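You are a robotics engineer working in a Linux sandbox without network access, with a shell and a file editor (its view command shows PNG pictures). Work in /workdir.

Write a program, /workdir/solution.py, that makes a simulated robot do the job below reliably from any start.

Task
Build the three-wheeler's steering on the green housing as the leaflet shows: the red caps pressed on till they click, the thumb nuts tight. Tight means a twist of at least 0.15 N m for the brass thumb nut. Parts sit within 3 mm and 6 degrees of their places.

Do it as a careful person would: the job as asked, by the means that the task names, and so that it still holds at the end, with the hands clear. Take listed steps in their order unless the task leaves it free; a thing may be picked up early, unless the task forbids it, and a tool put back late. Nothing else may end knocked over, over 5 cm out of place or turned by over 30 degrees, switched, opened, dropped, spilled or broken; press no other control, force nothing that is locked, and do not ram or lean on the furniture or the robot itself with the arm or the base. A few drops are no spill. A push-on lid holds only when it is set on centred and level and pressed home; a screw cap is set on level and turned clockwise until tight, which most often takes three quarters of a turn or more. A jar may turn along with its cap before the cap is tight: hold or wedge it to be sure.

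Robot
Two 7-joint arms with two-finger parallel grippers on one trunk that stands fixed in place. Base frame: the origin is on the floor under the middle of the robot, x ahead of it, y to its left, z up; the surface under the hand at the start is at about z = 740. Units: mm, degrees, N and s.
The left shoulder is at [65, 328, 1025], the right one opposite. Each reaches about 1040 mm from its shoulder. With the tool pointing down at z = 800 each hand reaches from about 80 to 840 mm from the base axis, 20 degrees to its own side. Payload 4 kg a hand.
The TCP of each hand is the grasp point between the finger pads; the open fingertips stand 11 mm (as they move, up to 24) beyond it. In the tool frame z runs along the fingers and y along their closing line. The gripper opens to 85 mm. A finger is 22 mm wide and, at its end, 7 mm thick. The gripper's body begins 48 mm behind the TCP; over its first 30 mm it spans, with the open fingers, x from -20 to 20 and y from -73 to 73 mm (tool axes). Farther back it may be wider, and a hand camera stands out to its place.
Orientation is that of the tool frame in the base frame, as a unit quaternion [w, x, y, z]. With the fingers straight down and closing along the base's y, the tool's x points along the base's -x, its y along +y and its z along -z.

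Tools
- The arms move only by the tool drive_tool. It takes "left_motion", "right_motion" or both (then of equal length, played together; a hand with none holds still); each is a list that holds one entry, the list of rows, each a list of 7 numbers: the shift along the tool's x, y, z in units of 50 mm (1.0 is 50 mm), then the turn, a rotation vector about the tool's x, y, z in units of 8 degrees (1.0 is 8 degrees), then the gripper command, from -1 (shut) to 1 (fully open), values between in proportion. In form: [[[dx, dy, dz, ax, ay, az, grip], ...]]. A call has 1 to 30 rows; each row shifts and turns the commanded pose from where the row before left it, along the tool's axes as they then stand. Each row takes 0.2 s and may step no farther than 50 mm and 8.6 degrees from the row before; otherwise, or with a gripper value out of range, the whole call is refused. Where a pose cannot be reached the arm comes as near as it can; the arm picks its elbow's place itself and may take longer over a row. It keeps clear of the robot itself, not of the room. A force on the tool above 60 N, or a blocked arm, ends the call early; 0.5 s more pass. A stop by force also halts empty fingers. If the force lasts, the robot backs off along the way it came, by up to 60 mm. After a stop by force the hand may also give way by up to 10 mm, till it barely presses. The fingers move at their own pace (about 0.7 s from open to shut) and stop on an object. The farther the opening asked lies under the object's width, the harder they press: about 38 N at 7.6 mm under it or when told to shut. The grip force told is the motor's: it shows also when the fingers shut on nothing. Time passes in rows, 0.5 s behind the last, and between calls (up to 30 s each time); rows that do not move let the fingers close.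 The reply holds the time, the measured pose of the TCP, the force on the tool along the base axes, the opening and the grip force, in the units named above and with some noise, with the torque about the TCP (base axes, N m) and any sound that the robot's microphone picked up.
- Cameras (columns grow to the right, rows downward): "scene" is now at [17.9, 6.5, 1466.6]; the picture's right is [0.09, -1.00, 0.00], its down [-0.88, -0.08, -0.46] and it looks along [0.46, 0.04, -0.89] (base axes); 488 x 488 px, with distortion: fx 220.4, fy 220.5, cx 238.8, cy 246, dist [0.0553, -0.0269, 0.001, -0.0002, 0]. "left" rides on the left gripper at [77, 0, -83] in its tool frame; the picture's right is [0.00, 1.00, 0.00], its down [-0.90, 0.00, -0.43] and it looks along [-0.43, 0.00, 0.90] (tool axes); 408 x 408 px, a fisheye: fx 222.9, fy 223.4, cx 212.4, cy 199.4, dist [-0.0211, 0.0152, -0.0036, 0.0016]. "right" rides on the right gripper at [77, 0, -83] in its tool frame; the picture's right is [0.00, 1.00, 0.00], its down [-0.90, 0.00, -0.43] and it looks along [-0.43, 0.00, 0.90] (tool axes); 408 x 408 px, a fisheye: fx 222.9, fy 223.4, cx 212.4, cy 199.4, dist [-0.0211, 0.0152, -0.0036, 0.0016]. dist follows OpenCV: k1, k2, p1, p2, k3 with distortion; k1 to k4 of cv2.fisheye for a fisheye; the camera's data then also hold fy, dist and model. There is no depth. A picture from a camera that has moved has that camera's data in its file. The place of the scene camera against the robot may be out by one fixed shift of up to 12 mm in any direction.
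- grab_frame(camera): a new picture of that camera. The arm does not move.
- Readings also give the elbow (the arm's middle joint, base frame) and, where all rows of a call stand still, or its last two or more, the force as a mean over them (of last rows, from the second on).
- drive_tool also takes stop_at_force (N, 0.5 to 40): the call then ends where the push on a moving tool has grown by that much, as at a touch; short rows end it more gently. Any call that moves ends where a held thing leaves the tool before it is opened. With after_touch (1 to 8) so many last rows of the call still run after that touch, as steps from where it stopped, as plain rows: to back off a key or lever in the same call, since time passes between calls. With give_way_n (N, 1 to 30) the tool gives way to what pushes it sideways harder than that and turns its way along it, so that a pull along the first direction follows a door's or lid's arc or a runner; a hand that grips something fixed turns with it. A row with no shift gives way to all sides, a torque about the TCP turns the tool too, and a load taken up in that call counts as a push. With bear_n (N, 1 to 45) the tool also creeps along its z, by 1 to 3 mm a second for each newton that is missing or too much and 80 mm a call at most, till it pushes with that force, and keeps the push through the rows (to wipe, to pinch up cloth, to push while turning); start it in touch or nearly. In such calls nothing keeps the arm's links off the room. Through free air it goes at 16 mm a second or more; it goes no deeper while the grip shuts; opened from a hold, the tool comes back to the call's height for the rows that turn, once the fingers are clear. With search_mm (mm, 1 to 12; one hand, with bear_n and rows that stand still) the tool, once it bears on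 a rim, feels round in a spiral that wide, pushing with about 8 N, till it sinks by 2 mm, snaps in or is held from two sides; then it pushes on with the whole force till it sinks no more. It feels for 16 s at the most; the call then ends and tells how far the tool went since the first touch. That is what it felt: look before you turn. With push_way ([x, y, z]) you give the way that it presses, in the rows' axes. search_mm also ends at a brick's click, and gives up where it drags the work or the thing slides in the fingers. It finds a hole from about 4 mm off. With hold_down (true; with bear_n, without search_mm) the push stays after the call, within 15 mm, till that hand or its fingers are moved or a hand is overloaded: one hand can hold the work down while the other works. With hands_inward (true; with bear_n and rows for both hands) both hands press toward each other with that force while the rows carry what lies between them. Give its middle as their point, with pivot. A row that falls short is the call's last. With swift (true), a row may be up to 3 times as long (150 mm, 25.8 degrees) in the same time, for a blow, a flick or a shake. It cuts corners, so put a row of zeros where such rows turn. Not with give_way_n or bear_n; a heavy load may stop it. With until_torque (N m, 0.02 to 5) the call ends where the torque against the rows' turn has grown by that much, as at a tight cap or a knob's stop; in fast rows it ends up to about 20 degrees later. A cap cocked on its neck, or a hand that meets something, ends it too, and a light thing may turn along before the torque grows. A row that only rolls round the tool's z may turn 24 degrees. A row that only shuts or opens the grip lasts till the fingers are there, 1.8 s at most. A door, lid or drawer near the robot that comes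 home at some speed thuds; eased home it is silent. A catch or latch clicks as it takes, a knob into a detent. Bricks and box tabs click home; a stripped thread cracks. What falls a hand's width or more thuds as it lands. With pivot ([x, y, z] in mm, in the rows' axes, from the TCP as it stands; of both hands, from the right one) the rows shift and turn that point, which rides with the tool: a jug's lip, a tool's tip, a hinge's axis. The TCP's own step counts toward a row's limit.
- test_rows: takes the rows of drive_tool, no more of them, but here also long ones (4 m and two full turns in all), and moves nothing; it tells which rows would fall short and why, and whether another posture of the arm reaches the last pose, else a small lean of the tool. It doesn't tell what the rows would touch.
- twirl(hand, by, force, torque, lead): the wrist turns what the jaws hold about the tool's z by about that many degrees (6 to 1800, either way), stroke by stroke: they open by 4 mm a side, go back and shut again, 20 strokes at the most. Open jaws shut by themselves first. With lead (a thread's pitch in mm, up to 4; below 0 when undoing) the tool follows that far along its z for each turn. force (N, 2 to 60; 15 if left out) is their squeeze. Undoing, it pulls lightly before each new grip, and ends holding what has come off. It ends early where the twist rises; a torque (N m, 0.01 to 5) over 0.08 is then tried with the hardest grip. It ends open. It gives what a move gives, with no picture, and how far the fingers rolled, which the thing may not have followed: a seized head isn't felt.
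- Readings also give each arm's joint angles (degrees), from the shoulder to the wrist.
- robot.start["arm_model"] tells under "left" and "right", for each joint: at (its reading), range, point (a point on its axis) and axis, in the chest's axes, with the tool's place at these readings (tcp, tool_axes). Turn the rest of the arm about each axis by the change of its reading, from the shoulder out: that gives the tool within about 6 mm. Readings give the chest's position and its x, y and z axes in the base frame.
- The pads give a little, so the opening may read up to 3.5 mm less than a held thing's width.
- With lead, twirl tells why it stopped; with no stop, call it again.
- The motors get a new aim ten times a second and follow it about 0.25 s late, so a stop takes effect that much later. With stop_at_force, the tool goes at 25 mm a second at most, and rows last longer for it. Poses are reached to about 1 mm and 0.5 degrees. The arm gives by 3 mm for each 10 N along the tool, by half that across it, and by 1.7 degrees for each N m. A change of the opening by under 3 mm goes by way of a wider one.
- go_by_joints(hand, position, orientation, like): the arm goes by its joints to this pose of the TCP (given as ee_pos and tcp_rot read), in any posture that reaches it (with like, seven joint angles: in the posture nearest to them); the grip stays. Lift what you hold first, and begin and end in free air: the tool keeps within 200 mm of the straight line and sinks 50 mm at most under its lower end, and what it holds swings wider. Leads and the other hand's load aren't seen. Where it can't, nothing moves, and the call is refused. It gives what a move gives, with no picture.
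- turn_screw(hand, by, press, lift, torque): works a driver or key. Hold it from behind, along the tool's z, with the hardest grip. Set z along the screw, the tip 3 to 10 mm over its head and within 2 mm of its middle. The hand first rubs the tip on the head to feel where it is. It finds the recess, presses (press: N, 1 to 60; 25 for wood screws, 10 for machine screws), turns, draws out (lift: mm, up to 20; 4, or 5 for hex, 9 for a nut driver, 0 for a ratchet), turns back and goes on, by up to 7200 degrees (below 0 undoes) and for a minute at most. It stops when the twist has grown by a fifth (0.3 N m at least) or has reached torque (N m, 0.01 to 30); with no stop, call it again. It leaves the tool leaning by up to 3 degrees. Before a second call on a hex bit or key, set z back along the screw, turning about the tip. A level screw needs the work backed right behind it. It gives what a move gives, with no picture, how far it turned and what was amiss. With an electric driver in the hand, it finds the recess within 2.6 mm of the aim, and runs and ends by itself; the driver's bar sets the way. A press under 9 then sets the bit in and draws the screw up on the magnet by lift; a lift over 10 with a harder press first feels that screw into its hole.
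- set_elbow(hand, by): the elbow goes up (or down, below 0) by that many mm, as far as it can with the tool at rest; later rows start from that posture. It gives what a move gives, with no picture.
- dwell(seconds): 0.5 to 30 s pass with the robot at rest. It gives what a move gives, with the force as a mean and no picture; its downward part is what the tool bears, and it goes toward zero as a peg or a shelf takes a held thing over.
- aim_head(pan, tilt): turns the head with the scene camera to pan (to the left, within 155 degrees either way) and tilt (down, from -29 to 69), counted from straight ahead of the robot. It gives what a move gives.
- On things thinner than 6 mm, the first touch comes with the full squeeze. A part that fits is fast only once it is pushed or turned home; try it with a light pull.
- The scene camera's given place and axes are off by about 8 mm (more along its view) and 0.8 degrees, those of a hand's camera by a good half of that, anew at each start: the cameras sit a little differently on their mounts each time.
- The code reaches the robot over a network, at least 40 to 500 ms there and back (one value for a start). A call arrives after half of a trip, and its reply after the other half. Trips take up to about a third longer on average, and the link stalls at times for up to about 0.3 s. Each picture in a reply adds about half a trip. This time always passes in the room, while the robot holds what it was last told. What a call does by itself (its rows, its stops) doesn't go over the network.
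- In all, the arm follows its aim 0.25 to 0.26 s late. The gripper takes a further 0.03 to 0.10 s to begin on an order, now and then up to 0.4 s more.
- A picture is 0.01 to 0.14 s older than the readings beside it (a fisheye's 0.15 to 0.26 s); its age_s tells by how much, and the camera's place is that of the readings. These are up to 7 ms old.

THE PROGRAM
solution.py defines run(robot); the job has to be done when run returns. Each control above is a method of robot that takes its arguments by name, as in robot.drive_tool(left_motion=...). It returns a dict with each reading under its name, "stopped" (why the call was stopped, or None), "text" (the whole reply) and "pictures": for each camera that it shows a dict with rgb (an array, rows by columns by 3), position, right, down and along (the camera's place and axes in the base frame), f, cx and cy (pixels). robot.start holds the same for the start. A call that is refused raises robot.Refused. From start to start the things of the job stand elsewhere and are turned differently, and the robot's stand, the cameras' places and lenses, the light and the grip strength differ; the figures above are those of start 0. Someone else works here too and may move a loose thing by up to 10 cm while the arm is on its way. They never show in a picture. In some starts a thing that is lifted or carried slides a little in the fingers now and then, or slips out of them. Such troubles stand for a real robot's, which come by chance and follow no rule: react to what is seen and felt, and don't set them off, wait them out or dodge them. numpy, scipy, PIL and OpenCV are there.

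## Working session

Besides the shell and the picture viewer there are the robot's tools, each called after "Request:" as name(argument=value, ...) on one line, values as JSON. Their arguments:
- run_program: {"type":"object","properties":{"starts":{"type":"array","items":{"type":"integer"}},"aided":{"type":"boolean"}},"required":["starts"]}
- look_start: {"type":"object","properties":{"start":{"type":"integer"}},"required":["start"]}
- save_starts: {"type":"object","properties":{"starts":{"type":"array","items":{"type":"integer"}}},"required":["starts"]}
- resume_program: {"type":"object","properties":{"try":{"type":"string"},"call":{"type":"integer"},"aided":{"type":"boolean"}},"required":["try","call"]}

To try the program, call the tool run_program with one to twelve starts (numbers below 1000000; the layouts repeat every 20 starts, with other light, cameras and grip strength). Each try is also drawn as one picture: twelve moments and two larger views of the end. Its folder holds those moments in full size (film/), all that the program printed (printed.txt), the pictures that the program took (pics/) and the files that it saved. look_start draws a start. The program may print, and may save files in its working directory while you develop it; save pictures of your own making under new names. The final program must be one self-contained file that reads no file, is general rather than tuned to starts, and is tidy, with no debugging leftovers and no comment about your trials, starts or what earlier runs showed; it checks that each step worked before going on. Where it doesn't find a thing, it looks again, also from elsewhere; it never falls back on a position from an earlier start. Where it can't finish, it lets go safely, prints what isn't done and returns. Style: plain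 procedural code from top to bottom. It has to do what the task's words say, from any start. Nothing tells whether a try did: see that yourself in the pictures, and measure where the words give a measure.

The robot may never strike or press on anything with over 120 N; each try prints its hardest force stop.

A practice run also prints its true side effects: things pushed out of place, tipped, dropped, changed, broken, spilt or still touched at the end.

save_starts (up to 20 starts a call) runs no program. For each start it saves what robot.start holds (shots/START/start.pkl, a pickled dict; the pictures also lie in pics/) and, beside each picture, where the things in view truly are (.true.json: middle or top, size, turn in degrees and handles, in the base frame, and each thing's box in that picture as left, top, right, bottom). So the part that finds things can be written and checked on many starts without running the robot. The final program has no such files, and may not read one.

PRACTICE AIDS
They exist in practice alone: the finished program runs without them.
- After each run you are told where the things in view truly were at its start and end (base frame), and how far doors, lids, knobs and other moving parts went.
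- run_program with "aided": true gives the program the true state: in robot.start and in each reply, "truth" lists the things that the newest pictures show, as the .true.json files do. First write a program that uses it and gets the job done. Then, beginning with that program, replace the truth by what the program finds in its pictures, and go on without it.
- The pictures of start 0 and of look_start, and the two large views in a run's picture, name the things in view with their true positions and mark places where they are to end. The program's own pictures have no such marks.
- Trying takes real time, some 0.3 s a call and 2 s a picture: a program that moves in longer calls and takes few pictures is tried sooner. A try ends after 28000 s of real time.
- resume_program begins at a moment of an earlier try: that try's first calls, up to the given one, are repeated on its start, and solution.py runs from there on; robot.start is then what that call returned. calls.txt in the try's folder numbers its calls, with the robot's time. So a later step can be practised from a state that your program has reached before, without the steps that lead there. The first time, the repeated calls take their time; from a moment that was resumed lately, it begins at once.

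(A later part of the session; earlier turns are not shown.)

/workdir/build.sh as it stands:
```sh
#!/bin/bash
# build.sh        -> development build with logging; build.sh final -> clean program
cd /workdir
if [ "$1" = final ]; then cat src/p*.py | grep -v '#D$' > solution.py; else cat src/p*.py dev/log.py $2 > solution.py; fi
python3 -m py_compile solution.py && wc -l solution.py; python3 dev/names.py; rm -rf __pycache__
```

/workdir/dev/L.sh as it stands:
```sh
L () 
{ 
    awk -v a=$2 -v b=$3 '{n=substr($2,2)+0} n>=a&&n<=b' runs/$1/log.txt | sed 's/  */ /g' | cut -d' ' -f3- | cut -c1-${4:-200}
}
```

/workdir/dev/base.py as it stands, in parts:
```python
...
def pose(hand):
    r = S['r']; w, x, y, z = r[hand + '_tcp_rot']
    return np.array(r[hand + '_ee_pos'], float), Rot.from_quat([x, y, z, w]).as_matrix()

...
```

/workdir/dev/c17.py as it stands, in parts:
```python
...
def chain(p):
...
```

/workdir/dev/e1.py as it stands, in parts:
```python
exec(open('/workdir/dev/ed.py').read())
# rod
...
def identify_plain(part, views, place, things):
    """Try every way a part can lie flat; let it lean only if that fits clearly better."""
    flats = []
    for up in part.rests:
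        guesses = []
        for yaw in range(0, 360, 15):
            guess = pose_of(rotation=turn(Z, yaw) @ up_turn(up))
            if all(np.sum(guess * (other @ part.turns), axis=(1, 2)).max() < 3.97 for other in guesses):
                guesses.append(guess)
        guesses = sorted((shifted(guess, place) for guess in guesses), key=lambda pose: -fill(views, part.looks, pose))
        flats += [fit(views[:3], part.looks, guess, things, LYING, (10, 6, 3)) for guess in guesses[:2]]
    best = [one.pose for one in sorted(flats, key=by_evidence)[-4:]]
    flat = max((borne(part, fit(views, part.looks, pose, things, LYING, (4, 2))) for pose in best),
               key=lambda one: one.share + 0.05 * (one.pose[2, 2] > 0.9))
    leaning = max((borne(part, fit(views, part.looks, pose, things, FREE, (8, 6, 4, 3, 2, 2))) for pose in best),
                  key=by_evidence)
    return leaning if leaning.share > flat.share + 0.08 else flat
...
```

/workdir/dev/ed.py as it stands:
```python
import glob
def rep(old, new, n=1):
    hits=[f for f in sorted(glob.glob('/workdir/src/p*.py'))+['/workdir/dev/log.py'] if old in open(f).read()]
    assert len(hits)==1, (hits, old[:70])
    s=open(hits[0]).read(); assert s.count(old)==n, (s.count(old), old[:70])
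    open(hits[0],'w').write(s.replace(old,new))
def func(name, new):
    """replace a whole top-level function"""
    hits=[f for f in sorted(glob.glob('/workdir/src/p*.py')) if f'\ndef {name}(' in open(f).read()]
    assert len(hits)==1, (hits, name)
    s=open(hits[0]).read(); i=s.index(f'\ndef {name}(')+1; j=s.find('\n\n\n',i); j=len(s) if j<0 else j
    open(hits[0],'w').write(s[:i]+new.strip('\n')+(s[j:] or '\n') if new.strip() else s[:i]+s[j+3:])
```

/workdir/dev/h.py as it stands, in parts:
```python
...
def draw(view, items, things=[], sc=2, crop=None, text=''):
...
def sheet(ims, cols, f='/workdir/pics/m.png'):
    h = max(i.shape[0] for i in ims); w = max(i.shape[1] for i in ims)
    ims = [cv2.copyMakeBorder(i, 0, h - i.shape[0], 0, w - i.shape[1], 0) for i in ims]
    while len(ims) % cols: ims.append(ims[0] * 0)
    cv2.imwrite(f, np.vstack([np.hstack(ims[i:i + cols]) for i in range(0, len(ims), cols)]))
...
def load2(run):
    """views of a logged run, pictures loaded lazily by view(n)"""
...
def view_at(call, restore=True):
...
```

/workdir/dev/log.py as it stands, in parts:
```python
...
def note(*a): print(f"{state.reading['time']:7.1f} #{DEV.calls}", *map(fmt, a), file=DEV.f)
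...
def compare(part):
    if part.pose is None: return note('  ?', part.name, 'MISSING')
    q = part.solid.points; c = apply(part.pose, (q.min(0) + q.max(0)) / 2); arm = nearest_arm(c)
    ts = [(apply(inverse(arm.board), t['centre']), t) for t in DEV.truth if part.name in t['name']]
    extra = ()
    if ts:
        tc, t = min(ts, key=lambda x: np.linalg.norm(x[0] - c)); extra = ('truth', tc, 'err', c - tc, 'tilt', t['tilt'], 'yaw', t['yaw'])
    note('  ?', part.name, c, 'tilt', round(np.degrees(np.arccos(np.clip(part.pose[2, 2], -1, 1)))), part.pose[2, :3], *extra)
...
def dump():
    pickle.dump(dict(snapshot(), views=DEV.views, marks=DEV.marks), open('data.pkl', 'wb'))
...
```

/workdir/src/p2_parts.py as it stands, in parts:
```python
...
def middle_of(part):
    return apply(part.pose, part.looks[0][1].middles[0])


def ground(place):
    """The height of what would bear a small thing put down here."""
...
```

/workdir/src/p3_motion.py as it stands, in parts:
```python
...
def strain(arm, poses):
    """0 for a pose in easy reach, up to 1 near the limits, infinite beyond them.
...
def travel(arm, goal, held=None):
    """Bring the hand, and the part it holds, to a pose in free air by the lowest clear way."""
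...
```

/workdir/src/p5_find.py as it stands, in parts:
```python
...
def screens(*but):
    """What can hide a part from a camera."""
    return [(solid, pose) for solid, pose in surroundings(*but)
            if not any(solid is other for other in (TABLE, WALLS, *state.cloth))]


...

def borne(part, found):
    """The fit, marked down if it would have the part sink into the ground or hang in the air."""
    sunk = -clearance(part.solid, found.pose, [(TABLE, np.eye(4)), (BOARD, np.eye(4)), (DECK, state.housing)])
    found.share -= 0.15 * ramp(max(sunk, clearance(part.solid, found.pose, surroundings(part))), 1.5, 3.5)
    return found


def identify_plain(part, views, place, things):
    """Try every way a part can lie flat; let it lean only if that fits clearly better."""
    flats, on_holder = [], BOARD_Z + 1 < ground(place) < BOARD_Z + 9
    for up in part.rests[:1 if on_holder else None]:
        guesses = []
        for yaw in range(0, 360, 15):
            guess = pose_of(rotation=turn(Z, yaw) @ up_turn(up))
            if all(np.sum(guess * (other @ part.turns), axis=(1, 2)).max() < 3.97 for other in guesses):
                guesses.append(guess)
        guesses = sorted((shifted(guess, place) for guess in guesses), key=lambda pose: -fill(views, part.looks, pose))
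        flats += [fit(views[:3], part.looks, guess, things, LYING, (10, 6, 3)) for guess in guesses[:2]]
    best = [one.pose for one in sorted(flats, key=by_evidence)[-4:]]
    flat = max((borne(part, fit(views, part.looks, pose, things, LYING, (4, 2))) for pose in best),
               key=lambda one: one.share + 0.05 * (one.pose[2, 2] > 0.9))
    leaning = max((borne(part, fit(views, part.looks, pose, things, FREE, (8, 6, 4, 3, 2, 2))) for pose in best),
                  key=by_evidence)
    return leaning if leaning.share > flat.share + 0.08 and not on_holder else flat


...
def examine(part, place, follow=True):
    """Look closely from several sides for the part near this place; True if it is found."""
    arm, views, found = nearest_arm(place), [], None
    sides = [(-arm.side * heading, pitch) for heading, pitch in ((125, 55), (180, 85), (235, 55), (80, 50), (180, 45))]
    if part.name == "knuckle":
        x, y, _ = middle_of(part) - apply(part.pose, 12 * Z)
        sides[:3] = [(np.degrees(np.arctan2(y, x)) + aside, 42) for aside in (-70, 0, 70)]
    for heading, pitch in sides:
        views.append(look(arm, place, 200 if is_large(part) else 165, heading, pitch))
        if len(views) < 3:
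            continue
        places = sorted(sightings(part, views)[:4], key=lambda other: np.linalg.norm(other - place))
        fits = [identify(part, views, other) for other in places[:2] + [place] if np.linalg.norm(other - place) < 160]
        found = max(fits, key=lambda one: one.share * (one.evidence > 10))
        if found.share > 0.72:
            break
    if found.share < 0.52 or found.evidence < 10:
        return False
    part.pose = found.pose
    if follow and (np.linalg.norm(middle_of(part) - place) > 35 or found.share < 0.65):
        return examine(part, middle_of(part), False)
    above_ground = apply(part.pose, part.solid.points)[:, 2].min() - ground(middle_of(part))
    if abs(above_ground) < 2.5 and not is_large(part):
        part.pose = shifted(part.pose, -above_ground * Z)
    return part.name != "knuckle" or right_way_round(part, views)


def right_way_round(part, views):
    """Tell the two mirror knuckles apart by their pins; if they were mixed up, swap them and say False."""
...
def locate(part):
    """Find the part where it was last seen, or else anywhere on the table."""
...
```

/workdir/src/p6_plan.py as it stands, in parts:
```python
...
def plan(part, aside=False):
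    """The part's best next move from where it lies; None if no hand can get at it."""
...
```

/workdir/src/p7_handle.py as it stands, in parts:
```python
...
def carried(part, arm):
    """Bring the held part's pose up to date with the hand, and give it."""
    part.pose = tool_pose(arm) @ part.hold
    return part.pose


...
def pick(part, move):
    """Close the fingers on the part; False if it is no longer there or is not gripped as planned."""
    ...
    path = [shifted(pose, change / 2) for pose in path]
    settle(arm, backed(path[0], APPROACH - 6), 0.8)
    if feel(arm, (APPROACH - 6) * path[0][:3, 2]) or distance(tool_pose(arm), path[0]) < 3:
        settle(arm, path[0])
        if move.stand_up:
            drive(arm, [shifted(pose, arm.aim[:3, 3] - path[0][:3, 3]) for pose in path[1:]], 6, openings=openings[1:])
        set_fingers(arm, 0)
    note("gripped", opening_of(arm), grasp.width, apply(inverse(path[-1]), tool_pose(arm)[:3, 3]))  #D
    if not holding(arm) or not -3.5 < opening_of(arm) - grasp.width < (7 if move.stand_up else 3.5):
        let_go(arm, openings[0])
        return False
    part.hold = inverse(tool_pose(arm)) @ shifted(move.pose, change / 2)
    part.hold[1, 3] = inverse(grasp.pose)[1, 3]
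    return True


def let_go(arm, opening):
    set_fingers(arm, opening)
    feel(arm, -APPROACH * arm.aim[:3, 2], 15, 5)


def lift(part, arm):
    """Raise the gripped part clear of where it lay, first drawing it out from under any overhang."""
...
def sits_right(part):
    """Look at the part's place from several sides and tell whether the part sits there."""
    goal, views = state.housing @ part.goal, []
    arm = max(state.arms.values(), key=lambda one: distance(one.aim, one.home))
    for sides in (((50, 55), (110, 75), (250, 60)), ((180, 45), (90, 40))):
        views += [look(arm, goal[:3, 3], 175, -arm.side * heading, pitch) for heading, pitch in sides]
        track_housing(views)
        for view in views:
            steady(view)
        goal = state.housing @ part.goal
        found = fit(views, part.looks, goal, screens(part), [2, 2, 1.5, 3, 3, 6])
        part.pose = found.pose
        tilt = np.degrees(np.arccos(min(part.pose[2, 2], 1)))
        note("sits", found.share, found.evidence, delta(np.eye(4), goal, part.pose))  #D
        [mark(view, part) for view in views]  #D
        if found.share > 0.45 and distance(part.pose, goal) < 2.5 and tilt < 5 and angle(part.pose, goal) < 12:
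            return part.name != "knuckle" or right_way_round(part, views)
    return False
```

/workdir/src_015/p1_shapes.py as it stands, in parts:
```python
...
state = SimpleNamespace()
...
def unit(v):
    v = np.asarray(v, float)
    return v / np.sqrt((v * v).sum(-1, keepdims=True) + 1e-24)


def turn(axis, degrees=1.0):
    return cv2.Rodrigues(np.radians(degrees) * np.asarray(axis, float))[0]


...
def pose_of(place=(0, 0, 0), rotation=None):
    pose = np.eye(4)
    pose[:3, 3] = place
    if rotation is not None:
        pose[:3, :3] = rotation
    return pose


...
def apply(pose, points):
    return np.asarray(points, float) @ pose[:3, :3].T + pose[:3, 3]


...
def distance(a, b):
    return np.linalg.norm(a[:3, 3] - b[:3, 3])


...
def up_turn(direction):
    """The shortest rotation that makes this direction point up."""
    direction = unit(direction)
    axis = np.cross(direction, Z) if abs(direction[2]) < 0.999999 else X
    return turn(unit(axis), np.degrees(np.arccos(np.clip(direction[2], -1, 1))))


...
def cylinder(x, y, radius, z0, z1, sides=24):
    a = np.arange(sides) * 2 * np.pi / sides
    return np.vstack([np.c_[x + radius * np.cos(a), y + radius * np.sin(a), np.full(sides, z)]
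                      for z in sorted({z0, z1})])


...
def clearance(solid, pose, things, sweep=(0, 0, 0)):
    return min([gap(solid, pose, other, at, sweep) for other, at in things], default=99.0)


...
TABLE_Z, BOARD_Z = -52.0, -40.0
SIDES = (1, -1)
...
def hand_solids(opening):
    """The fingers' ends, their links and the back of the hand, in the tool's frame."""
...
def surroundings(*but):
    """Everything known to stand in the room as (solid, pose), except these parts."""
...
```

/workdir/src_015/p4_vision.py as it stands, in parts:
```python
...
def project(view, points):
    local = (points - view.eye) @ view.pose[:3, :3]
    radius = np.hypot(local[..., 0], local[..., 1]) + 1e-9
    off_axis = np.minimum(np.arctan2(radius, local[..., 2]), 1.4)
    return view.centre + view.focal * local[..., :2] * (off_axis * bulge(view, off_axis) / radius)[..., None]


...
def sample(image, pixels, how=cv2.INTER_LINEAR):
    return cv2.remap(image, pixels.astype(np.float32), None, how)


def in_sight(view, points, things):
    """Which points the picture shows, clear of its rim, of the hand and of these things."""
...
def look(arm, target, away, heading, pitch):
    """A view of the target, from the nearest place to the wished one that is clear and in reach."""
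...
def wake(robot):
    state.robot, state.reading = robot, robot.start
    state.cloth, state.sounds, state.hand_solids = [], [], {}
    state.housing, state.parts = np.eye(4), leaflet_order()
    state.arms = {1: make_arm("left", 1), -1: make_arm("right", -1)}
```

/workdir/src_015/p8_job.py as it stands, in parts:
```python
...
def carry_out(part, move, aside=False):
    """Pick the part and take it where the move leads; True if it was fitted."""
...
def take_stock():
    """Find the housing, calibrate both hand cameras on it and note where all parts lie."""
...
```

```bash
cd /workdir && export OMP_NUM_THREADS=1; cat > dev/e2.py <<'E'
exec(open('/workdir/dev/ed.py').read())
rep('(7 if move.stand_up else 3.5)','(5 if move.stand_up else 3.5)')
rep('''    for sides in (((50, 55), (110, 75), (250, 60)), ((180, 45), (90, 40))):
''','''    for sides, margin in ((((50, 55), (110, 75), (250, 60)), 0.8), (((180, 45), (90, 40)), 1)):
''')
rep('distance(part.pose, goal) < 2.5 and tilt < 5 and','distance(part.pose, goal) < 3 * margin and tilt < 6 * margin and')
rep('''    return part.name != "knuckle" or right_way_round(part, views)


def right_way_round''','''    if part.name == "cap" and not on_holder(middle_of(part)):
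        find_hole(part, arm, views)
    return part.name != "knuckle" or right_way_round(part, views)


def find_hole(part, arm, views):
    """A cap's outline is the same from both ends: turn its pose so that its foot is the end with the dark hole."""
    x, y, z = part.pose[:3, 2]
    if abs(z) < 0.7:
        views = views + [look(arm, middle_of(part), 165, np.degrees(np.arctan2(y * s, x * s)), 38) for s in SIDES]
    vote = 0
    for view in views:
        end = np.sign(part.pose[:3, 2] @ (view.eye - middle_of(part)))
        facing = abs(part.pose[:3, 2] @ unit(view.eye - middle_of(part)))
        hole, rim = (apply(part.pose, cylinder(0, 0, radius, 6 * end, 6 * end, 8)) for radius in (1, 5))
        if facing > 0.45 and in_sight(view, hole, screens(part)).all():
            dark, light = (np.median(sample(view.rgb, project(view, ring)[None])[0, :, 0]) for ring in (hole, rim))
            vote += end * facing * (dark / light - 0.85)
            note("hole", end, facing, dark / light)  #D
    if vote < 0:
        part.pose = part.pose @ pose_of(rotation=turn(Y, 180))


def right_way_round''')
rep('''    flats, on_holder = [], BOARD_Z + 1 < ground(place) < BOARD_Z + 9
    for up in part.rests[:1 if on_holder else None]:
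''','''    flats = []
    for up in part.rests[:1 if on_holder(place) else None]:
''')
rep('and not on_holder else flat','and not on_holder(place) else flat')
rep('''def borne(''','''def on_holder(place):
    return BOARD_Z + 1 < ground(place) < BOARD_Z + 9


def borne(''')
E
python3 dev/e2.py
cat > dev/t_drop.py <<'E'

def _run(robot):
    wake(robot); take_stock()
    rng = np.random.default_rng(int(abs(robot.start['left_ee_pos'][0]) * 10))
    for rnd in range(2):
      for k in (8, 11, 9, 12):
        part = state.parts[k]
        note("=====", "drop", part.name)
        if not locate(part): continue
        move = plan(part)
        if not move or not pick(part, move) or not lift(part, move.arm): continue
        arm = move.arm
        tool = pose_of([rng.uniform(-90, 10), arm.side * rng.uniform(120, 320), rng.uniform(5, 70)], turn(unit([rng.normal(), rng.normal(), 0]), rng.uniform(10, 35)) @ arm.aim[:3, :3])
        if np.isfinite(strain(arm, tool)) and min(clearance(s, tool, surroundings(part)) for s in hand_solids(50)) > 10: travel(arm, tool, part)
        carried(part, arm); let_go(arm, 50)
        for n in range(7):
            note("=====", "recover", part.name, n)
            if not locate(part):
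                note("NOT FOUND"); break
            compare(part)
            move = plan(part)
            if not move:
                note("NO PLAN"); break
            if move.rest is None:
                note("READY"); break
            carry_out(part, move)
        dump()
E
./build.sh dev dev/t_drop.py; cat > dev/d5.py <<'E'
import sys; sys.argv.append('x')
exec(open('/workdir/dev/c17.py').read())
load2('015_start0')
for k in (11,9):
  p=state.parts[k]; p.fitted=False
  if k==9: state.parts[10].pose=None; state.parts[11].pose=None
  for up in (-Z,X):
    for yaw in (0,70,180):
        R=turn(Z,yaw)@up_turn(up); p.pose=pose_of([-56,340,-40-(p.solid.points@R.T)[:,2].min()],R); t=time.time(); chain(p); print(len(p.grasps),time.time()-t)
E
python3 dev/d5.py
```

```text
1808 solution.py
unused: {'os', 'copy'}
nut lw24 l45 c16.3 ->[-175. -200.][1. 0. 0.] rw24 l45 c7.5 ->[  15. -180.][0. 0. 1.] lw24 l0 c0.0
26 4.484453201293945
nut lw24 l45 c16.3 ->[-175. -200.][1. 0. 0.] rw24 l45 c7.5 ->[  15. -180.][0. 0. 1.] lw24 l0 c0.0
26 4.515160322189331
nut lw24 l45 c16.3 ->[-175. -200.][1. 0. 0.] rw24 l45 c7.5 ->[  15. -180.][0. 0. 1.] lw24 l0 c0.0
26 4.343263387680054
nut lw24 l15 c17.7 ->[ 15. 180.][1. 0. 0.] lw24 l45 c7.5 ->[ 15. 470.][0. 0. 1.] lw24 l0 c0.0
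26 10.43380331993103
nut lw24 l45 c7.9 ->[ 15. 470.][0. 0. 1.] lw24 l0 c0.0
26 8.91406798362732
nut lw24 l15 c15.4 ->[-175. -200.][1. 0. 0.] rw24 l45 c7.5 ->[  15. -180.][0. 0. 1.] lw24 l0 c0.0
26 4.512272834777832
cap lw15 l45 c17.0 ->[-175. -200.][1. 0. 0.] rw15 l45 c7.8 ->[  15. -180.][0. 0. 1.] lw15 l0 c0.0
38 6.606709003448486
cap lw15 l45 c16.9 ->[-175. -200.][1. 0. 0.] rw15 l45 c7.8 ->[  15. -180.][0. 0. 1.] lw15 l0 c0.0
38 6.64955997467041
cap lw15 l45 c17.0 ->[-175. -200.][1. 0. 0.] rw15 l45 c7.8 ->[  15. -180.][0. 0. 1.] lw15 l0 c0.0
38 6.68120265007019
cap lw12 l0 c14.1 ->[-175. -100.][1. 0. 0.] rw15 l45 c7.8 ->[  15. -180.][0. 0. 1.] lw15 l0 c0.0
38 5.572699785232544
cap lw15 l45 c9.4 ->[  15. -290.][0. 0. 1.] rw15 l0 c0.0
38 20.314708709716797
cap lw12 l0 c14.1 ->[-175. -100.][1. 0. 0.] rw15 l45 c7.8 ->[  15. -180.][0. 0. 1.] lw15 l0 c0.0
38 5.445451974868774
```

Request:
run_program(starts=[3,6,8,31,36,39], aided=true)

```text
start 3: the program ran to its end; ended at 1067 s after 503 calls; force stops 0; side effects: none; picture: runs/016_start3/film.png
truly, at the start (base frame, mm): white nylon bush middle [516.0, 281.0, 762.0], turned -90.0 degrees; pink wheel knuckle middle [742.0, 431.0, 777.0], turned -180.0 degrees; yellow return block middle [672.0, 143.0, 760.0], turned 32.0 degrees; white nylon bush middle [516.0, -109.0, 762.0], turned -90.0 degrees; pink wheel knuckle middle [658.0, -205.0, 782.0], turned -63.0 degrees; yellow return block middle [658.0, 23.0, 760.0], turned -99.0 degrees; silver track rod middle [726.0, 191.0, 772.0], turned -90.0 degrees; blue clamp plate middle [726.0, -19.0, 766.0], turned -90.0 degrees; orange reflector middle [478.0, 110.0, 766.0], turned -92.0 degrees; red push-on cap middle [516.0, 341.0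, 766.0], turned 90.0 degrees; brass thumb nut middle [516.0, 401.0, 766.0], turned 90.0 degrees; red push-on cap middle [516.0, -169.0, 766.0], turned 90.0 degrees; brass thumb nut middle [516.0, -229.0, 766.0], turned 90.0 degrees; green steering housing middle [588.0, 86.0, 811.0], turned -90.0 degrees; steering board middle [616.0, 86.0, 776.0], turned -90.0 degrees
truly, at the end (base frame, mm): white nylon bush middle [516.0, 281.0, 762.0], turned -90.0 degrees; pink wheel knuckle middle [742.0, 431.0, 777.0], turned -180.0 degrees; yellow return block middle [672.0, 143.0, 760.0], turned 32.0 degrees; white nylon bush middle [486.0, -153.0, 754.0], turned 10.0 degrees; pink wheel knuckle middle [658.0, -205.0, 782.0], turned -63.0 degrees; yellow return block middle [658.0, 23.0, 760.0], turned -99.0 degrees; silver track rod middle [726.0, 191.0, 772.0], turned -90.0 degrees; blue clamp plate middle [726.0, -19.0, 766.0], turned -90.0 degrees; orange reflector middle [478.0, 110.0, 766.0], turned -92.0 degrees; red push-on cap middle [412.0, -14.0, 746.0], turned 75.0 degrees; brass thumb nut middle [556.0, 367.0, 758.0], turned 128.0 degrees; red push-on cap middle [551.0, 625.0, 746.0], turned 137.0 degrees; brass thumb nut middle [604.0, -93.0, 758.0], turned -65.0 degrees; green steering housing middle [587.0, 86.0, 811.0], turned -90.0 degrees; steering board middle [616.0, 86.0, 776.0], turned -90.0 degrees; steering leaflet middle [878.0, 86.0, 873.0], turned -90.0 degrees

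start 6: the program ran to its end; ended at 538 s after 281 calls; force stops 0; side effects: none; picture: runs/016_start6/film.png
truly, at the start (base frame, mm): white nylon bush middle [516.0, 281.0, 762.0], turned -90.0 degrees; pink wheel knuckle middle [636.0, 421.0, 782.0], turned 18.0 degrees; yellow return block middle [676.0, 3.0, 760.0], turned 6.0 degrees; white nylon bush middle [516.0, -109.0, 762.0], turned -90.0 degrees; pink wheel knuckle middle [624.0, -179.0, 782.0], turned 81.0 degrees; yellow return block middle [678.0, 153.0, 760.0], turned -27.0 degrees; silver track rod middle [726.0, 191.0, 772.0], turned -90.0 degrees; blue clamp plate middle [726.0, -19.0, 766.0], turned -90.0 degrees; orange reflector middle [605.0, -23.0, 766.0], turned -138.0 degrees; red push-on cap middle [516.0, 341.0, 766.0], turned 90.0 degrees; brass thumb nut middle [516.0, 401.0, 766.0], turned 90.0 degrees; red push-on cap middle [516.0, -169.0, 766.0], turned 90.0 degrees; brass thumb nut middle [516.0, -229.0, 766.0], turned 90.0 degrees; green steering housing middle [587.0, 86.0, 811.0], turned -90.0 degrees; steering board middle [616.0, 86.0, 776.0], turned -90.0 degrees
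truly, at the end (base frame, mm): white nylon bush middle [516.0, 281.0, 762.0], turned -90.0 degrees; pink wheel knuckle middle [636.0, 421.0, 782.0], turned 18.0 degrees; yellow return block middle [676.0, 3.0, 760.0], turned 6.0 degrees; white nylon bush middle [516.0, -109.0, 762.0], turned -88.0 degrees; pink wheel knuckle middle [624.0, -179.0, 782.0], turned 81.0 degrees; yellow return block middle [678.0, 153.0, 760.0], turned -27.0 degrees; silver track rod middle [726.0, 191.0, 772.0], turned -90.0 degrees; blue clamp plate middle [726.0, -19.0, 766.0], turned -90.0 degrees; orange reflector middle [605.0, -23.0, 766.0], turned -138.0 degrees; red push-on cap middle [531.0, 295.0, 758.0], turned 77.0 degrees; brass thumb nut middle [525.0, 364.0, 764.0], turned 82.0 degrees; red push-on cap middle [529.0, -98.0, 758.0], turned 104.0 degrees; brass thumb nut middle [557.0, -48.0, 758.0], turned 100.0 degrees; green steering housing middle [587.0, 86.0, 811.0], turned -90.0 degrees; steering board middle [616.0, 86.0, 776.0], turned -90.0 degrees; steering leaflet middle [878.0, 86.0, 873.0], turned -90.0 degrees

start 8: the program ran to its end; ended at 1050 s after 537 calls; force stops 0; side effects: none; picture: runs/016_start8/film.png
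truly, at the start (base frame, mm): white nylon bush middle [516.0, 281.0, 762.0], turned -90.0 degrees; pink wheel knuckle middle [646.0, 302.0, 782.0], turned -11.0 degrees; yellow return block middle [724.0, 446.0, 760.0], turned 115.0 degrees; white nylon bush middle [516.0, -109.0, 762.0], turned -90.0 degrees; pink wheel knuckle middle [768.0, -277.0, 776.0], turned 39.0 degrees; yellow return block middle [653.0, -28.0, 760.0], turned -16.0 degrees; silver track rod middle [727.0, 211.0, 770.0], turned 66.0 degrees; blue clamp plate middle [726.0, -19.0, 766.0], turned -90.0 degrees; orange reflector middle [497.0, 8.0, 766.0], turned -170.0 degrees; red push-on cap middle [516.0, 341.0, 766.0], turned 90.0 degrees; brass thumb nut middle [516.0, 401.0, 766.0], turned 90.0 degrees; red push-on cap middle [516.0, -169.0, 766.0], turned 90.0 degrees; brass thumb nut middle [516.0, -229.0, 766.0], turned 90.0 degrees; green steering housing middle [588.0, 86.0, 811.0], turned -90.0 degrees; steering board middle [616.0, 86.0, 776.0], turned -90.0 degrees
truly, at the end (base frame, mm): pink wheel knuckle middle [646.0, 302.0, 782.0], turned -11.0 degrees; yellow return block middle [724.0, 446.0, 760.0], turned 115.0 degrees; white nylon bush middle [516.0, -109.0, 762.0], turned -90.0 degrees; pink wheel knuckle middle [768.0, -277.0, 776.0], turned 39.0 degrees; yellow return block middle [653.0, -28.0, 760.0], turned -16.0 degrees; silver track rod middle [727.0, 211.0, 770.0], turned 66.0 degrees; blue clamp plate middle [726.0, -19.0, 766.0], turned -90.0 degrees; orange reflector middle [497.0, 8.0, 766.0], turned -170.0 degrees; red push-on cap middle [601.0, -95.0, 758.0], turned 1.0 degrees; brass thumb nut middle [549.0, -217.0, 758.0], turned -97.0 degrees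; red push-on cap middle [413.0, -12.0, 746.0], turned -108.0 degrees; brass thumb nut middle [577.0, -232.0, 758.0], turned -9.0 degrees; teal t-shirt middle [726.0, -438.0, 775.0], its own corners (two of the hem, then the upper outer ends) [[731.0, -357.0, 742.0], [749.0, -433.0, 741.0], [628.0, -454.0, 741.0], [799.0, -377.0, 743.0]], the middle of its top edge [674.0, -530.0, 742.0], 17% lying open; green steering housing middle [588.0, 86.0, 811.0], turned -90.0 degrees; steering board middle [616.0, 86.0, 776.0], turned -90.0 degrees; steering leaflet middle [878.0, 86.0, 873.0], turned -90.0 degrees

start 31: the program ran to its end; ended at 853 s after 436 calls; force stops 0; side effects: none; picture: runs/016_start31/film.png
truly, at the start (base frame, mm): white nylon bush middle [516.0, 231.0, 762.0], turned -90.0 degrees; pink wheel knuckle middle [763.0, 343.0, 781.0], turned -78.0 degrees; yellow return block middle [661.0, 308.0, 760.0], turned 162.0 degrees; white nylon bush middle [516.0, -159.0, 762.0], turned -90.0 degrees; pink wheel knuckle middle [376.0, -50.0, 770.0], turned 7.0 degrees; yellow return block middle [580.0, -343.0, 760.0], turned -177.0 degrees; silver track rod middle [650.0, 201.0, 769.0], turned -39.0 degrees; blue clamp plate middle [726.0, -69.0, 766.0], turned -90.0 degrees; orange reflector middle [517.0, -370.0, 743.0], turned 125.0 degrees; red push-on cap middle [516.0, 291.0, 766.0], turned 90.0 degrees; brass thumb nut middle [516.0, 351.0, 766.0], turned 90.0 degrees; red push-on cap middle [516.0, -219.0, 766.0], turned 90.0 degrees; brass thumb nut middle [516.0, -279.0, 766.0], turned 90.0 degrees; green steering housing middle [588.0, 36.0, 811.0], turned -90.0 degrees; steering board middle [616.0,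 36.0, 776.0], turned -90.0 degrees
truly, at the end (base frame, mm): white nylon bush middle [516.0, 231.0, 762.0], turned -90.0 degrees; pink wheel knuckle middle [763.0, 343.0, 781.0], turned -78.0 degrees; yellow return block middle [661.0, 308.0, 760.0], turned 162.0 degrees; white nylon bush middle [516.0, -159.0, 762.0], turned -90.0 degrees; pink wheel knuckle middle [376.0, -50.0, 770.0], turned 7.0 degrees; yellow return block middle [580.0, -343.0, 760.0], turned -177.0 degrees; silver track rod middle [650.0, 201.0, 769.0], turned -39.0 degrees; blue clamp plate middle [726.0, -69.0, 766.0], turned -90.0 degrees; orange reflector middle [517.0, -370.0, 743.0], turned 125.0 degrees; brass thumb nut middle [554.0, 293.0, 758.0], turned 99.0 degrees; red push-on cap middle [544.0, -138.0, 758.0], turned 105.0 degrees; brass thumb nut middle [410.0, 36.0, 746.0], turned -103.0 degrees; green steering housing middle [587.0, 36.0, 811.0], turned -90.0 degrees; steering board middle [616.0, 36.0, 776.0], turned -90.0 degrees; red towel middle [425.0, -709.0, 759.0], its own corners [[329.0, -760.0, 758.0], [354.0, -628.0, 743.0], [364.0, -631.0, 758.0], [449.0, -781.0, 781.0]], 29% lying open

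start 36: the program ran to its end; ended at 810 s after 455 calls; force stops 0; side effects: none; picture: runs/016_start36/film.png
truly, at the start (base frame, mm): white nylon bush middle [516.0, 231.0, 762.0], turned -90.0 degrees; pink wheel knuckle middle [626.0, 383.0, 782.0], turned -161.0 degrees; yellow return block middle [442.0, 185.0, 748.0], turned 87.0 degrees; white nylon bush middle [516.0, -159.0, 762.0], turned -90.0 degrees; pink wheel knuckle middle [607.0, -187.0, 782.0], turned -95.0 degrees; yellow return block middle [652.0, -26.0, 760.0], turned -165.0 degrees; silver track rod middle [672.0, 192.0, 770.0], turned -16.0 degrees; blue clamp plate middle [726.0, -69.0, 766.0], turned -90.0 degrees; orange reflector middle [442.0, 10.0, 743.0], turned 44.0 degrees; red push-on cap middle [516.0, 291.0, 766.0], turned 90.0 degrees; brass thumb nut middle [516.0, 351.0, 766.0], turned 90.0 degrees; red push-on cap middle [516.0, -219.0, 766.0], turned 90.0 degrees; brass thumb nut middle [516.0, -279.0, 766.0], turned 90.0 degrees; green steering housing middle [587.0, 36.0, 811.0], turned -90.0 degrees; steering board middle [616.0, 36.0, 776.0], turned -90.0 degrees
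truly, at the end (base frame, mm): white nylon bush middle [516.0, 231.0, 762.0], turned -90.0 degrees; pink wheel knuckle middle [626.0, 383.0, 782.0], turned -161.0 degrees; yellow return block middle [442.0, 185.0, 748.0], turned 87.0 degrees; white nylon bush middle [516.0, -159.0, 762.0], turned -90.0 degrees; pink wheel knuckle middle [607.0, -187.0, 782.0], turned -95.0 degrees; yellow return block middle [652.0, -26.0, 760.0], turned -165.0 degrees; silver track rod middle [672.0, 192.0, 770.0], turned -16.0 degrees; blue clamp plate middle [726.0, -69.0, 766.0], turned -90.0 degrees; orange reflector middle [442.0, 10.0, 743.0], turned 44.0 degrees; red push-on cap middle [533.0, 242.0, 758.0], turned 90.0 degrees; brass thumb nut middle [602.0, 326.0, 758.0], turned -125.0 degrees; red push-on cap middle [563.0, -275.0, 758.0], turned -179.0 degrees; brass thumb nut middle [371.0, 36.0, 746.0], turned 36.0 degrees; green steering housing middle [587.0, 36.0, 811.0], turned -90.0 degrees; steering board middle [616.0, 36.0, 776.0], turned -90.0 degrees; red towel middle [425.0, -709.0, 759.0], its own corners [[329.0, -760.0, 758.0], [354.0, -628.0, 743.0], [364.0, -631.0, 758.0], [449.0, -780.0, 781.0]], 29% lying open

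start 39: the program ran to its end; ended at 827 s after 433 calls; force stops 0; side effects: none; picture: runs/016_start39/film.png
truly, at the start (base frame, mm): white nylon bush middle [516.0, 231.0, 762.0], turned -90.0 degrees; pink wheel knuckle middle [664.0, 485.0, 770.0], turned -41.0 degrees; yellow return block middle [484.0, 186.0, 760.0], turned -88.0 degrees; white nylon bush middle [516.0, -159.0, 762.0], turned -90.0 degrees; pink wheel knuckle middle [803.0, -341.0, 772.0], turned 109.0 degrees; yellow return block middle [527.0, -366.0, 748.0], turned -124.0 degrees; silver track rod middle [726.0, 141.0, 772.0], turned -90.0 degrees; blue clamp plate middle [726.0, -69.0, 766.0], turned -90.0 degrees; orange reflector middle [417.0, -243.0, 754.0], turned 70.0 degrees; red push-on cap middle [516.0, 291.0, 766.0], turned 90.0 degrees; brass thumb nut middle [516.0, 351.0, 766.0], turned 90.0 degrees; red push-on cap middle [516.0, -219.0, 766.0], turned 90.0 degrees; brass thumb nut middle [516.0, -279.0, 766.0], turned 90.0 degrees; green steering housing middle [588.0, 36.0, 811.0], turned -90.0 degrees; steering board middle [616.0, 36.0, 776.0], turned -90.0 degrees
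truly, at the end (base frame, mm): pink wheel knuckle middle [664.0, 485.0, 770.0], turned -41.0 degrees; yellow return block middle [484.0, 186.0, 760.0], turned -88.0 degrees; white nylon bush middle [516.0, -159.0, 762.0], turned -90.0 degrees; pink wheel knuckle middle [803.0, -341.0, 772.0], turned 109.0 degrees; yellow return block middle [527.0, -366.0, 748.0], turned -124.0 degrees; silver track rod middle [726.0, 141.0, 772.0], turned -90.0 degrees; blue clamp plate middle [726.0, -69.0, 766.0], turned -90.0 degrees; orange reflector middle [417.0, -243.0, 754.0], turned 70.0 degrees; brass thumb nut middle [540.0, 238.0, 764.0], turned 12.0 degrees; red push-on cap middle [545.0, -110.0, 758.0], turned 131.0 degrees; brass thumb nut middle [600.0, -145.0, 758.0], turned 14.0 degrees; green steering housing middle [587.0, 36.0, 811.0], turned -90.0 degrees; steering board middle [616.0, 36.0, 776.0], turned -90.0 degrees; steering leaflet middle [880.0, 11.0, 873.0], turned -90.0 degrees; teal t-shirt middle [726.0, -488.0, 775.0], its own corners (two of the hem, then the upper outer ends) [[731.0, -407.0, 742.0], [749.0, -483.0, 741.0], [628.0, -504.0, 741.0], [799.0, -427.0, 743.0]], the middle of its top edge [674.0, -580.0, 742.0], 17% lying open
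```

```bash
cd /workdir; cat > dev/rec.py <<'E'
import sys,re,glob
for d in sorted(glob.glob('/workdir/runs/'+sys.argv[1])):
    print('##',d[-10:],end='')
    for l in open(d+'/log.txt'):
        l=re.sub(' +',' ',l.strip()); w=l.split(' ',2); b=w[2]
        if b.startswith('===== drop'): print('\n',w[1],b[11:],end=': '); on=True
        elif b.startswith('?') and int(w[1][1:])>55:
            t=re.findall(r'tilt (\d+)',b); e=re.search(r'err \[(.*?)\]',b); e=max(abs(float(x)) for x in e[1].split()) if e else -1
            print(f"{w[1]} {'/'.join(t)}"+(f' e{e:.0f}' if e>1.5 else ''),end=' ')
        elif b.startswith('MOVE'): print('M'+b.split()[2],end=' ')
        elif re.match('READY|NO PLAN|NOT FOUND|LOST|REPLAN|TRAVEL',b): print(b[:9],end=' ')
    print()
E
python3 dev/rec.py '016*'; grep -h ' hole' runs/016*/log.txt | awk '{printf "%.2f\n", int($6*20)/20}' | sort | uniq -c | tr '\n' ' '
```

```text
## 016_start3
 #45 cap: #81 0/0 READY 
 #81 nut: #106 0/0 READY 
 #106 cap: #140 90/90 M15.00 #168 90/87 M15.00 #193 90/87 M15.00 #214 0/0 READY 
 #214 nut: #243 0/0 READY 
 #243 cap: #286 90/90 M15.00 #312 0/0 READY 
 #312 nut: #349 0/0 READY 
 #349 cap: #390 0/0 READY 
 #390 nut: #432 180/180 M24 #453 180/180 M24 #479 90/90 M24 #503 0/0 READY 
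## 16_start31
 #51 cap: #95 90/90 M15.00 #125 90/87 M15.00 #154 0/0 READY 
 #154 nut: #192 0/0 READY 
 #192 cap: #220 0/0 READY 
 #220 nut: #248 0/0 READY 
 #248 cap: #287 90/87 NO PLAN 
 #287 nut: #331 0/0 READY 
 #331 cap: #358 0/0 READY 
 #358 nut: #391 30/34 M24 #399 33/34 M24 #411 33/34 M24 #436 0/0 READY 
## 16_start36
 #45 cap: #75 0/0 READY 
 #75 nut: #100 90/90 M24 #120 90/90 M24 #147 0/0 READY 
 #147 cap: #185 180/180 M15.00 #215 174/180 M15.00 #241 90/90 M15.00 #269 0/0 READY 
 #269 nut: #300 90/90 M24 #334 0/0 READY 
 #334 cap: #364 0/0 READY 
 #364 nut: #393 0/0 READY 
 #393 cap: #421 0/0 READY 
 #421 nut: #455 6/0 READY 
## 16_start39
 #47 cap: #85 0/0 READY 
 #85 nut: #113 0/0 READY 
 #113 cap: #152 0/0 READY 
 #152 nut: #190 180/180 M24 #218 90/90 M24 LOST #237 0/0 READY 
 #237 cap: #276 90/90 M15.00 #304 0/0 READY 
 #304 nut: #328 90/90 NO PLAN 
 #328 cap: #358 0/0 READY 
 #358 nut: #385 180/180 M24 #409 90/90 M24 #433 0/0 READY 
## 016_start6
 #47 cap: #73 0/0 READY 
 #73 nut: #106 90/90 NO PLAN 
 #106 cap: #131 0/0 READY 
 #131 nut: #165 0/0 READY 
 #165 cap: #203 0/0 READY 
 #203 nut: 
 #209 cap: #244 0/0 READY 
 #244 nut: #281 0/0 READY 
## 016_start8
 #47 cap: #80 180/180 M15.00 #114 90/90 M15.00 #140 0/0 READY 
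 #140 nut: #180 90/90 M24 #206 90/90 M24 #230 0/0 READY 
 #230 cap: #271 90/87 M15.00 #305 90/90 M15.00 #337 0/0 READY 
 #337 nut: #365 65/65 M24 REPLAN (1 #391 90/90 M24 #417 0/0 READY 
 #417 cap: #445 0/0 READY 
 #445 nut: #476 0/0 READY 
 #476 cap: #507 0/0 READY 
 #507 nut: #537 0/0 READY 
      1 0.10       4 0.15       2 0.20       2 0.25       1 0.35       2 0.45       1 0.50       6 0.55       2 0.60       3 0.65       2 0.70       1 0.75       3 0.90       6 0.95      75 1.00      11 1.05       1 1.10 
```

```bash
cd /workdir && export OMP_NUM_THREADS=1; cat > dev/d5.py <<'E'
import sys; sys.argv.append('x')
exec(open('/workdir/dev/c17.py').read())
ims=[]
for r,c,k in (('31',287,8),('39',328,11),('6',106,11)):
    load2('016_start'+r); v=view_at(c); n=v.n; view_at(D['views'][n+1]['call']); p=state.parts[k]
    print(r,p.pose[:3,3],p.pose[:3,2]); chain(p)
    for m in (n,n-1,n-2)[:2]: ims.append(draw(view_at(D['views'][m]['call'],False),[(p.looks,p.pose)],screens(p),sc=3,crop=130))
sheet(ims,6)
E
python3 dev/d5.py; source dev/L.sh; L 016_start31 391 420 150 | grep -v elbow
```

```text
31 [-55.33 261.03 -32.6 ] [-0.88  0.47  0.  ]
cap NONE
w15.0 skFalse z[ 0.23 -0.12 -0.97] over -327 rc 2.6 -2BOARD 20BOARD 74BOARD
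w15.0 skFalse z[ 0.23 -0.12 -0.97] over -327 rc 2.6 -2BOARD 20BOARD 79BOARD
w15.0 skFalse z[ 0.11 -0.34 -0.93] over -283 rc 0.2 -2BOARD 24BOARD 68BOARD
w15.0 skFalse z[ 0.11 -0.34 -0.93] over -283 rc 0.2 -2BOARD 24BOARD 70BOARD
w15.0 skFalse z[-0.35 -0.1  -0.93] over -149 rc 1.7 -2BOARD 15BOARD 59BOARD
39 [-46.23 202.35 -27.8 ] [-0.21  0.98  0.  ]
nut NONE
w24 skFalse z[-0.03 -0.73 -0.68] over -217 rc 1.1 -4BOARD 16BOARD 19knuckle
w24 skFalse z[-0.03 -0.73 -0.68] over -217 rc 1.1 -4BOARD 16BOARD 7BOARD
w24 skFalse z[-0.19 -0.3  -0.93] over -186 rc 0.2 -4bush 16BOARD 60BOARD
w24 skFalse z[-0.19 -0.3  -0.93] over -186 rc 0.2 -4bush 16BOARD 68BOARD
w24 skFalse z[-0.25 -0.05 -0.97] over -162 rc 0.1 -5bush 15BOARD 68BOARD
6 [-60.52 277.68 -27.8 ] [ 0.99 -0.13 -0.  ]
nut NONE
w24 skFalse z[ 0.22 -0.28 -0.93] over -310 rc 0.4 -5cap 15cap 45knuckle
w24 skFalse z[ 0.22 -0.28 -0.93] over -310 rc 0.4 -5cap 15cap 67knuckle
w24 skFalse z[-0.7   0.09 -0.71] over -27 rc inf -5cap 2knuckle 1knuckle
w24 skFalse z[-0.7   0.09 -0.71] over -27 rc inf -5cap 2knuckle 1knuckle
w24 skFalse z[-0.7   0.09 -0.71] over -30 rc inf -6cap 6knuckle 2knuckle
#391 examined nut [-38. 275.4 5. ] True
#391 ? nut [-40.4 277.7 -31.1] tilt 30 [ 0.1 -0.5 0.9] truth [-40.7 278.3 -30.1] err [ 0.3 -0.6 -1. ] tilt 34 yaw 88.00
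#391 MOVE left 24 cost 7.37 stand 0 tool [ 0.2 0.3 -0.9] rest ([-175. 0. -42.7] [0. 0. 1.])
#393 recheck 0.56 5.33 [ 0.3 -5.6 0. ]
#393 ===== recover nut 1
#399 examined nut [-40.8 278.7 -29.3] True
#399 ? nut [-40.3 278. -30.9] tilt 33 [ 0.3 -0.5 0.8] truth [-40.7 278.3 -30.1] err [ 0.4 -0.2 -0.8] tilt 34 yaw 88.00
#399 MOVE left 24 cost 7.13 stand 0 tool [ 0.1 0.2 -1. ] rest ([-175. 0. -42.7] [0. 0. 1.])
#401 recheck 0.66 9.27 [ 0.5 -3.3 0. ]
#403 gripped 40.30 24 [-0. -0.4 -4.8]
#405 ===== recover nut 2
#411 examined nut [-40.7 279.1 -29.2] True
#411 ? nut [-40.2 278.1 -30.9] tilt 33 [-0.1 -0.5 0.8] truth [-40.7 278.3 -30.1] err [ 0.5 -0.2 -0.8] tilt 34 yaw 88.00
#411 MOVE left 24 cost 7.39 stand 0 tool [-0. 0.2 -1. ] rest ([-175. 0. -42.7] [0. 0. 1.])
#413 recheck 0.63 8.54 [ 0.7 -3.2 0. ]
```

View /workdir/pics/m.png

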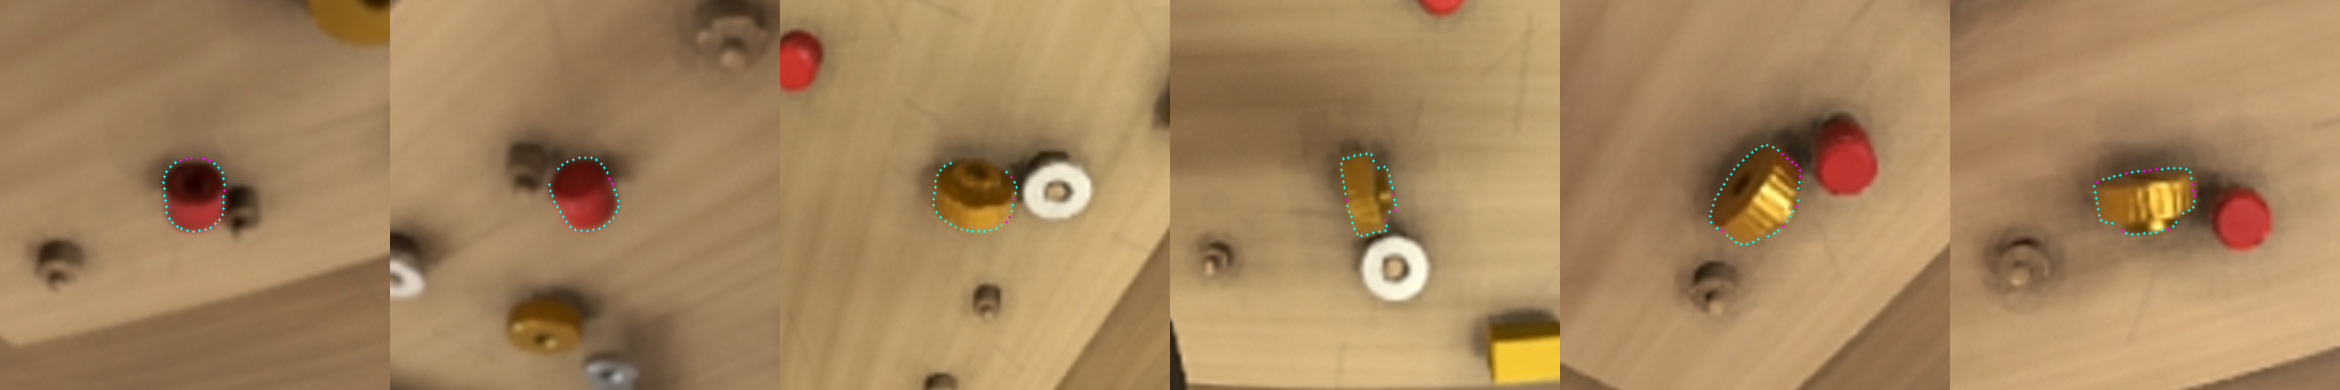

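```bash
cd /workdir && for s in 5 7 10 13; do grep -h -e twirl -e 'lowered' runs/015_start$s/log.txt | tail -11 | sed 's/  */ /g' | cut -c1-150 | grep -v '!' ; echo; done | head -44; grep -l twirl runs/00*/printed.txt dev/*.py; grep -h -i -B1 -A1 'rolled' runs/00*/printed.txt runs/00*/log.txt 2>/dev/null | cut -c1-300 | head
```

```text
 1169.9 #569 lowered [-0.6 -0.4 6.3 -0. 0.2 -0.1] [0.0, -0.5, 0.6] True
 1237.9 #577 twirled [-0. -0.5 22.4] 800.00
 1316.0 #584 twirled [-0.5 0.3 20.9] 900.00
 1374.3 #589 twirled [-0.1 1.3 22.5] 497.00
 1447.2 #626 lowered [-0.6 -0.5 6.2 0.2 -0.1 0.3] [-0.1, 0.0, 0.9] True
 1516.1 #635 twirled [ 0.1 -0.9 20.9] 800.00
 1593.4 #641 twirled [ 0.5 -0.8 20.3] 900.00
 1662.9 #647 twirled [-0.5 -0.8 22.5] 531.00
 1736.8 #656 twirled [ 0.2 -0.9 23. ] 470.00

 1017.8 #516 lowered [-0.6 -0.1 0.1 -0. -0.1 -0.2] [-0.9, -0.7, 0.0] True
 1081.3 #555 lowered [-0.2 -0.4 6.1 -0.2 0.2 0.1] [0.6, 0.2, 0.3] True
 1148.6 #564 twirled [-0.6 -0.2 21.8] 800.00
 1224.4 #570 twirled [-0.1 -0.5 20.2] 900.00
 1282.8 #575 twirled [ 0.4 0.8 22.9] 497.00
 1345.8 #608 lowered [ 0.5 0.1 8.6 -0.1 -0.2 0.3] [-1.1, -1.0, 0.3] True
 1432.7 #620 twirled [ 0.3 -0.1 22.9] 800.00
 1509.3 #626 twirled [ 1.3 -0.7 21.2] 900.00
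 1567.4 #631 twirled [-0.3 -0.8 22.9] 497.00

 1295.8 #605 lowered [ 0.3 0.4 0.2 0.1 0.2 -0.1] [-0.3, 0.1, 1.1] True
 1366.1 #642 lowered [-0.1 0.1 6.2 0. -0.3 -0.2] [0.6, -0.6, -0.2] True
 1432.6 #649 twirled [-0.9 -0.5 22.5] 800.00
 1510.9 #656 twirled [ 0.3 0.4 20.6] 900.00
 1569.6 #661 twirled [-0. 0.5 23.3] 497.00
 1643.3 #698 lowered [-0.5 0.3 5.5 0.3 0.1 -0.3] [-0.3, -0.3, 0.2] True
 1713.5 #709 twirled [-0.7 -0.9 23.5] 770.00
 1792.2 #716 twirled [-1.3 -0.3 21.7] 910.00
 1853.5 #724 twirled [-0.6 -0.7 21.6] 515.00

 935.5 #485 lowered [0.4 0. 0.8 0.2 0.2 0.1] [-0.5, 1.2, 0.5] True
 1001.5 #519 lowered [-0.7 -0.3 6. 0.2 -0.3 0.3] [0.8, -0.4, 0.9] True
 1070.8 #530 twirled [-0. 0.1 20.9] 780.00
 1148.0 #536 twirled [-0.2 0.3 20.1] 900.00
 1215.2 #543 twirled [-0. -0.4 23.5] 493.00
 1281.9 #578 lowered [-1. -0.1 6.2 0.1 0. -0.1] [0.7, -0.3, 0.9] True
 1361.8 #586 twirled [ 0.5 -0.3 21.4] 940.00
 1437.9 #591 twirled [-0. -0.3 19.8] 900.00
 1492.7 #599 twirled [-0.1 0.1 23.5] 361.00

runs/009_start6/printed.txt
dev/t4.py
dev/t5.py
  off [ 0.  -0.2  6.1]
twirl t475.6 p[586.1, 53.5, 860.8] F[0.02, -0.14, -0.1] o35.9 f0.1 fingers rolled: 930.0 | strokes: 6
  off [ 0.1 -1.2  3.9]
twirl t548.0 p[586.2, 53.9, 859.5] F[0.09, -0.02, 0.0] o35.9 f0.1 fingers rolled: 920.0 | strokes: 6
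  off [ 0.2 -0.8  2.6]
twirl t588.4 p[585.4, 54.6, 858.6] F[0.01, 0.13, 0.09] o35.9 f0.1 fingers rolled: 343.0 | strokes: 4 | stopped: the twist at the wrist rose to the torque asked for
  off [-0.6 -0.1  1.7]
--
  off [ 0.5 -0.4  6. ]
twirl t685.8 p[586.0, 117.3, 860.7] F[-0.05, -0.13, -0.11] o37.2 f0.1 fingers rolled: 1030.0 | strokes: 6
```

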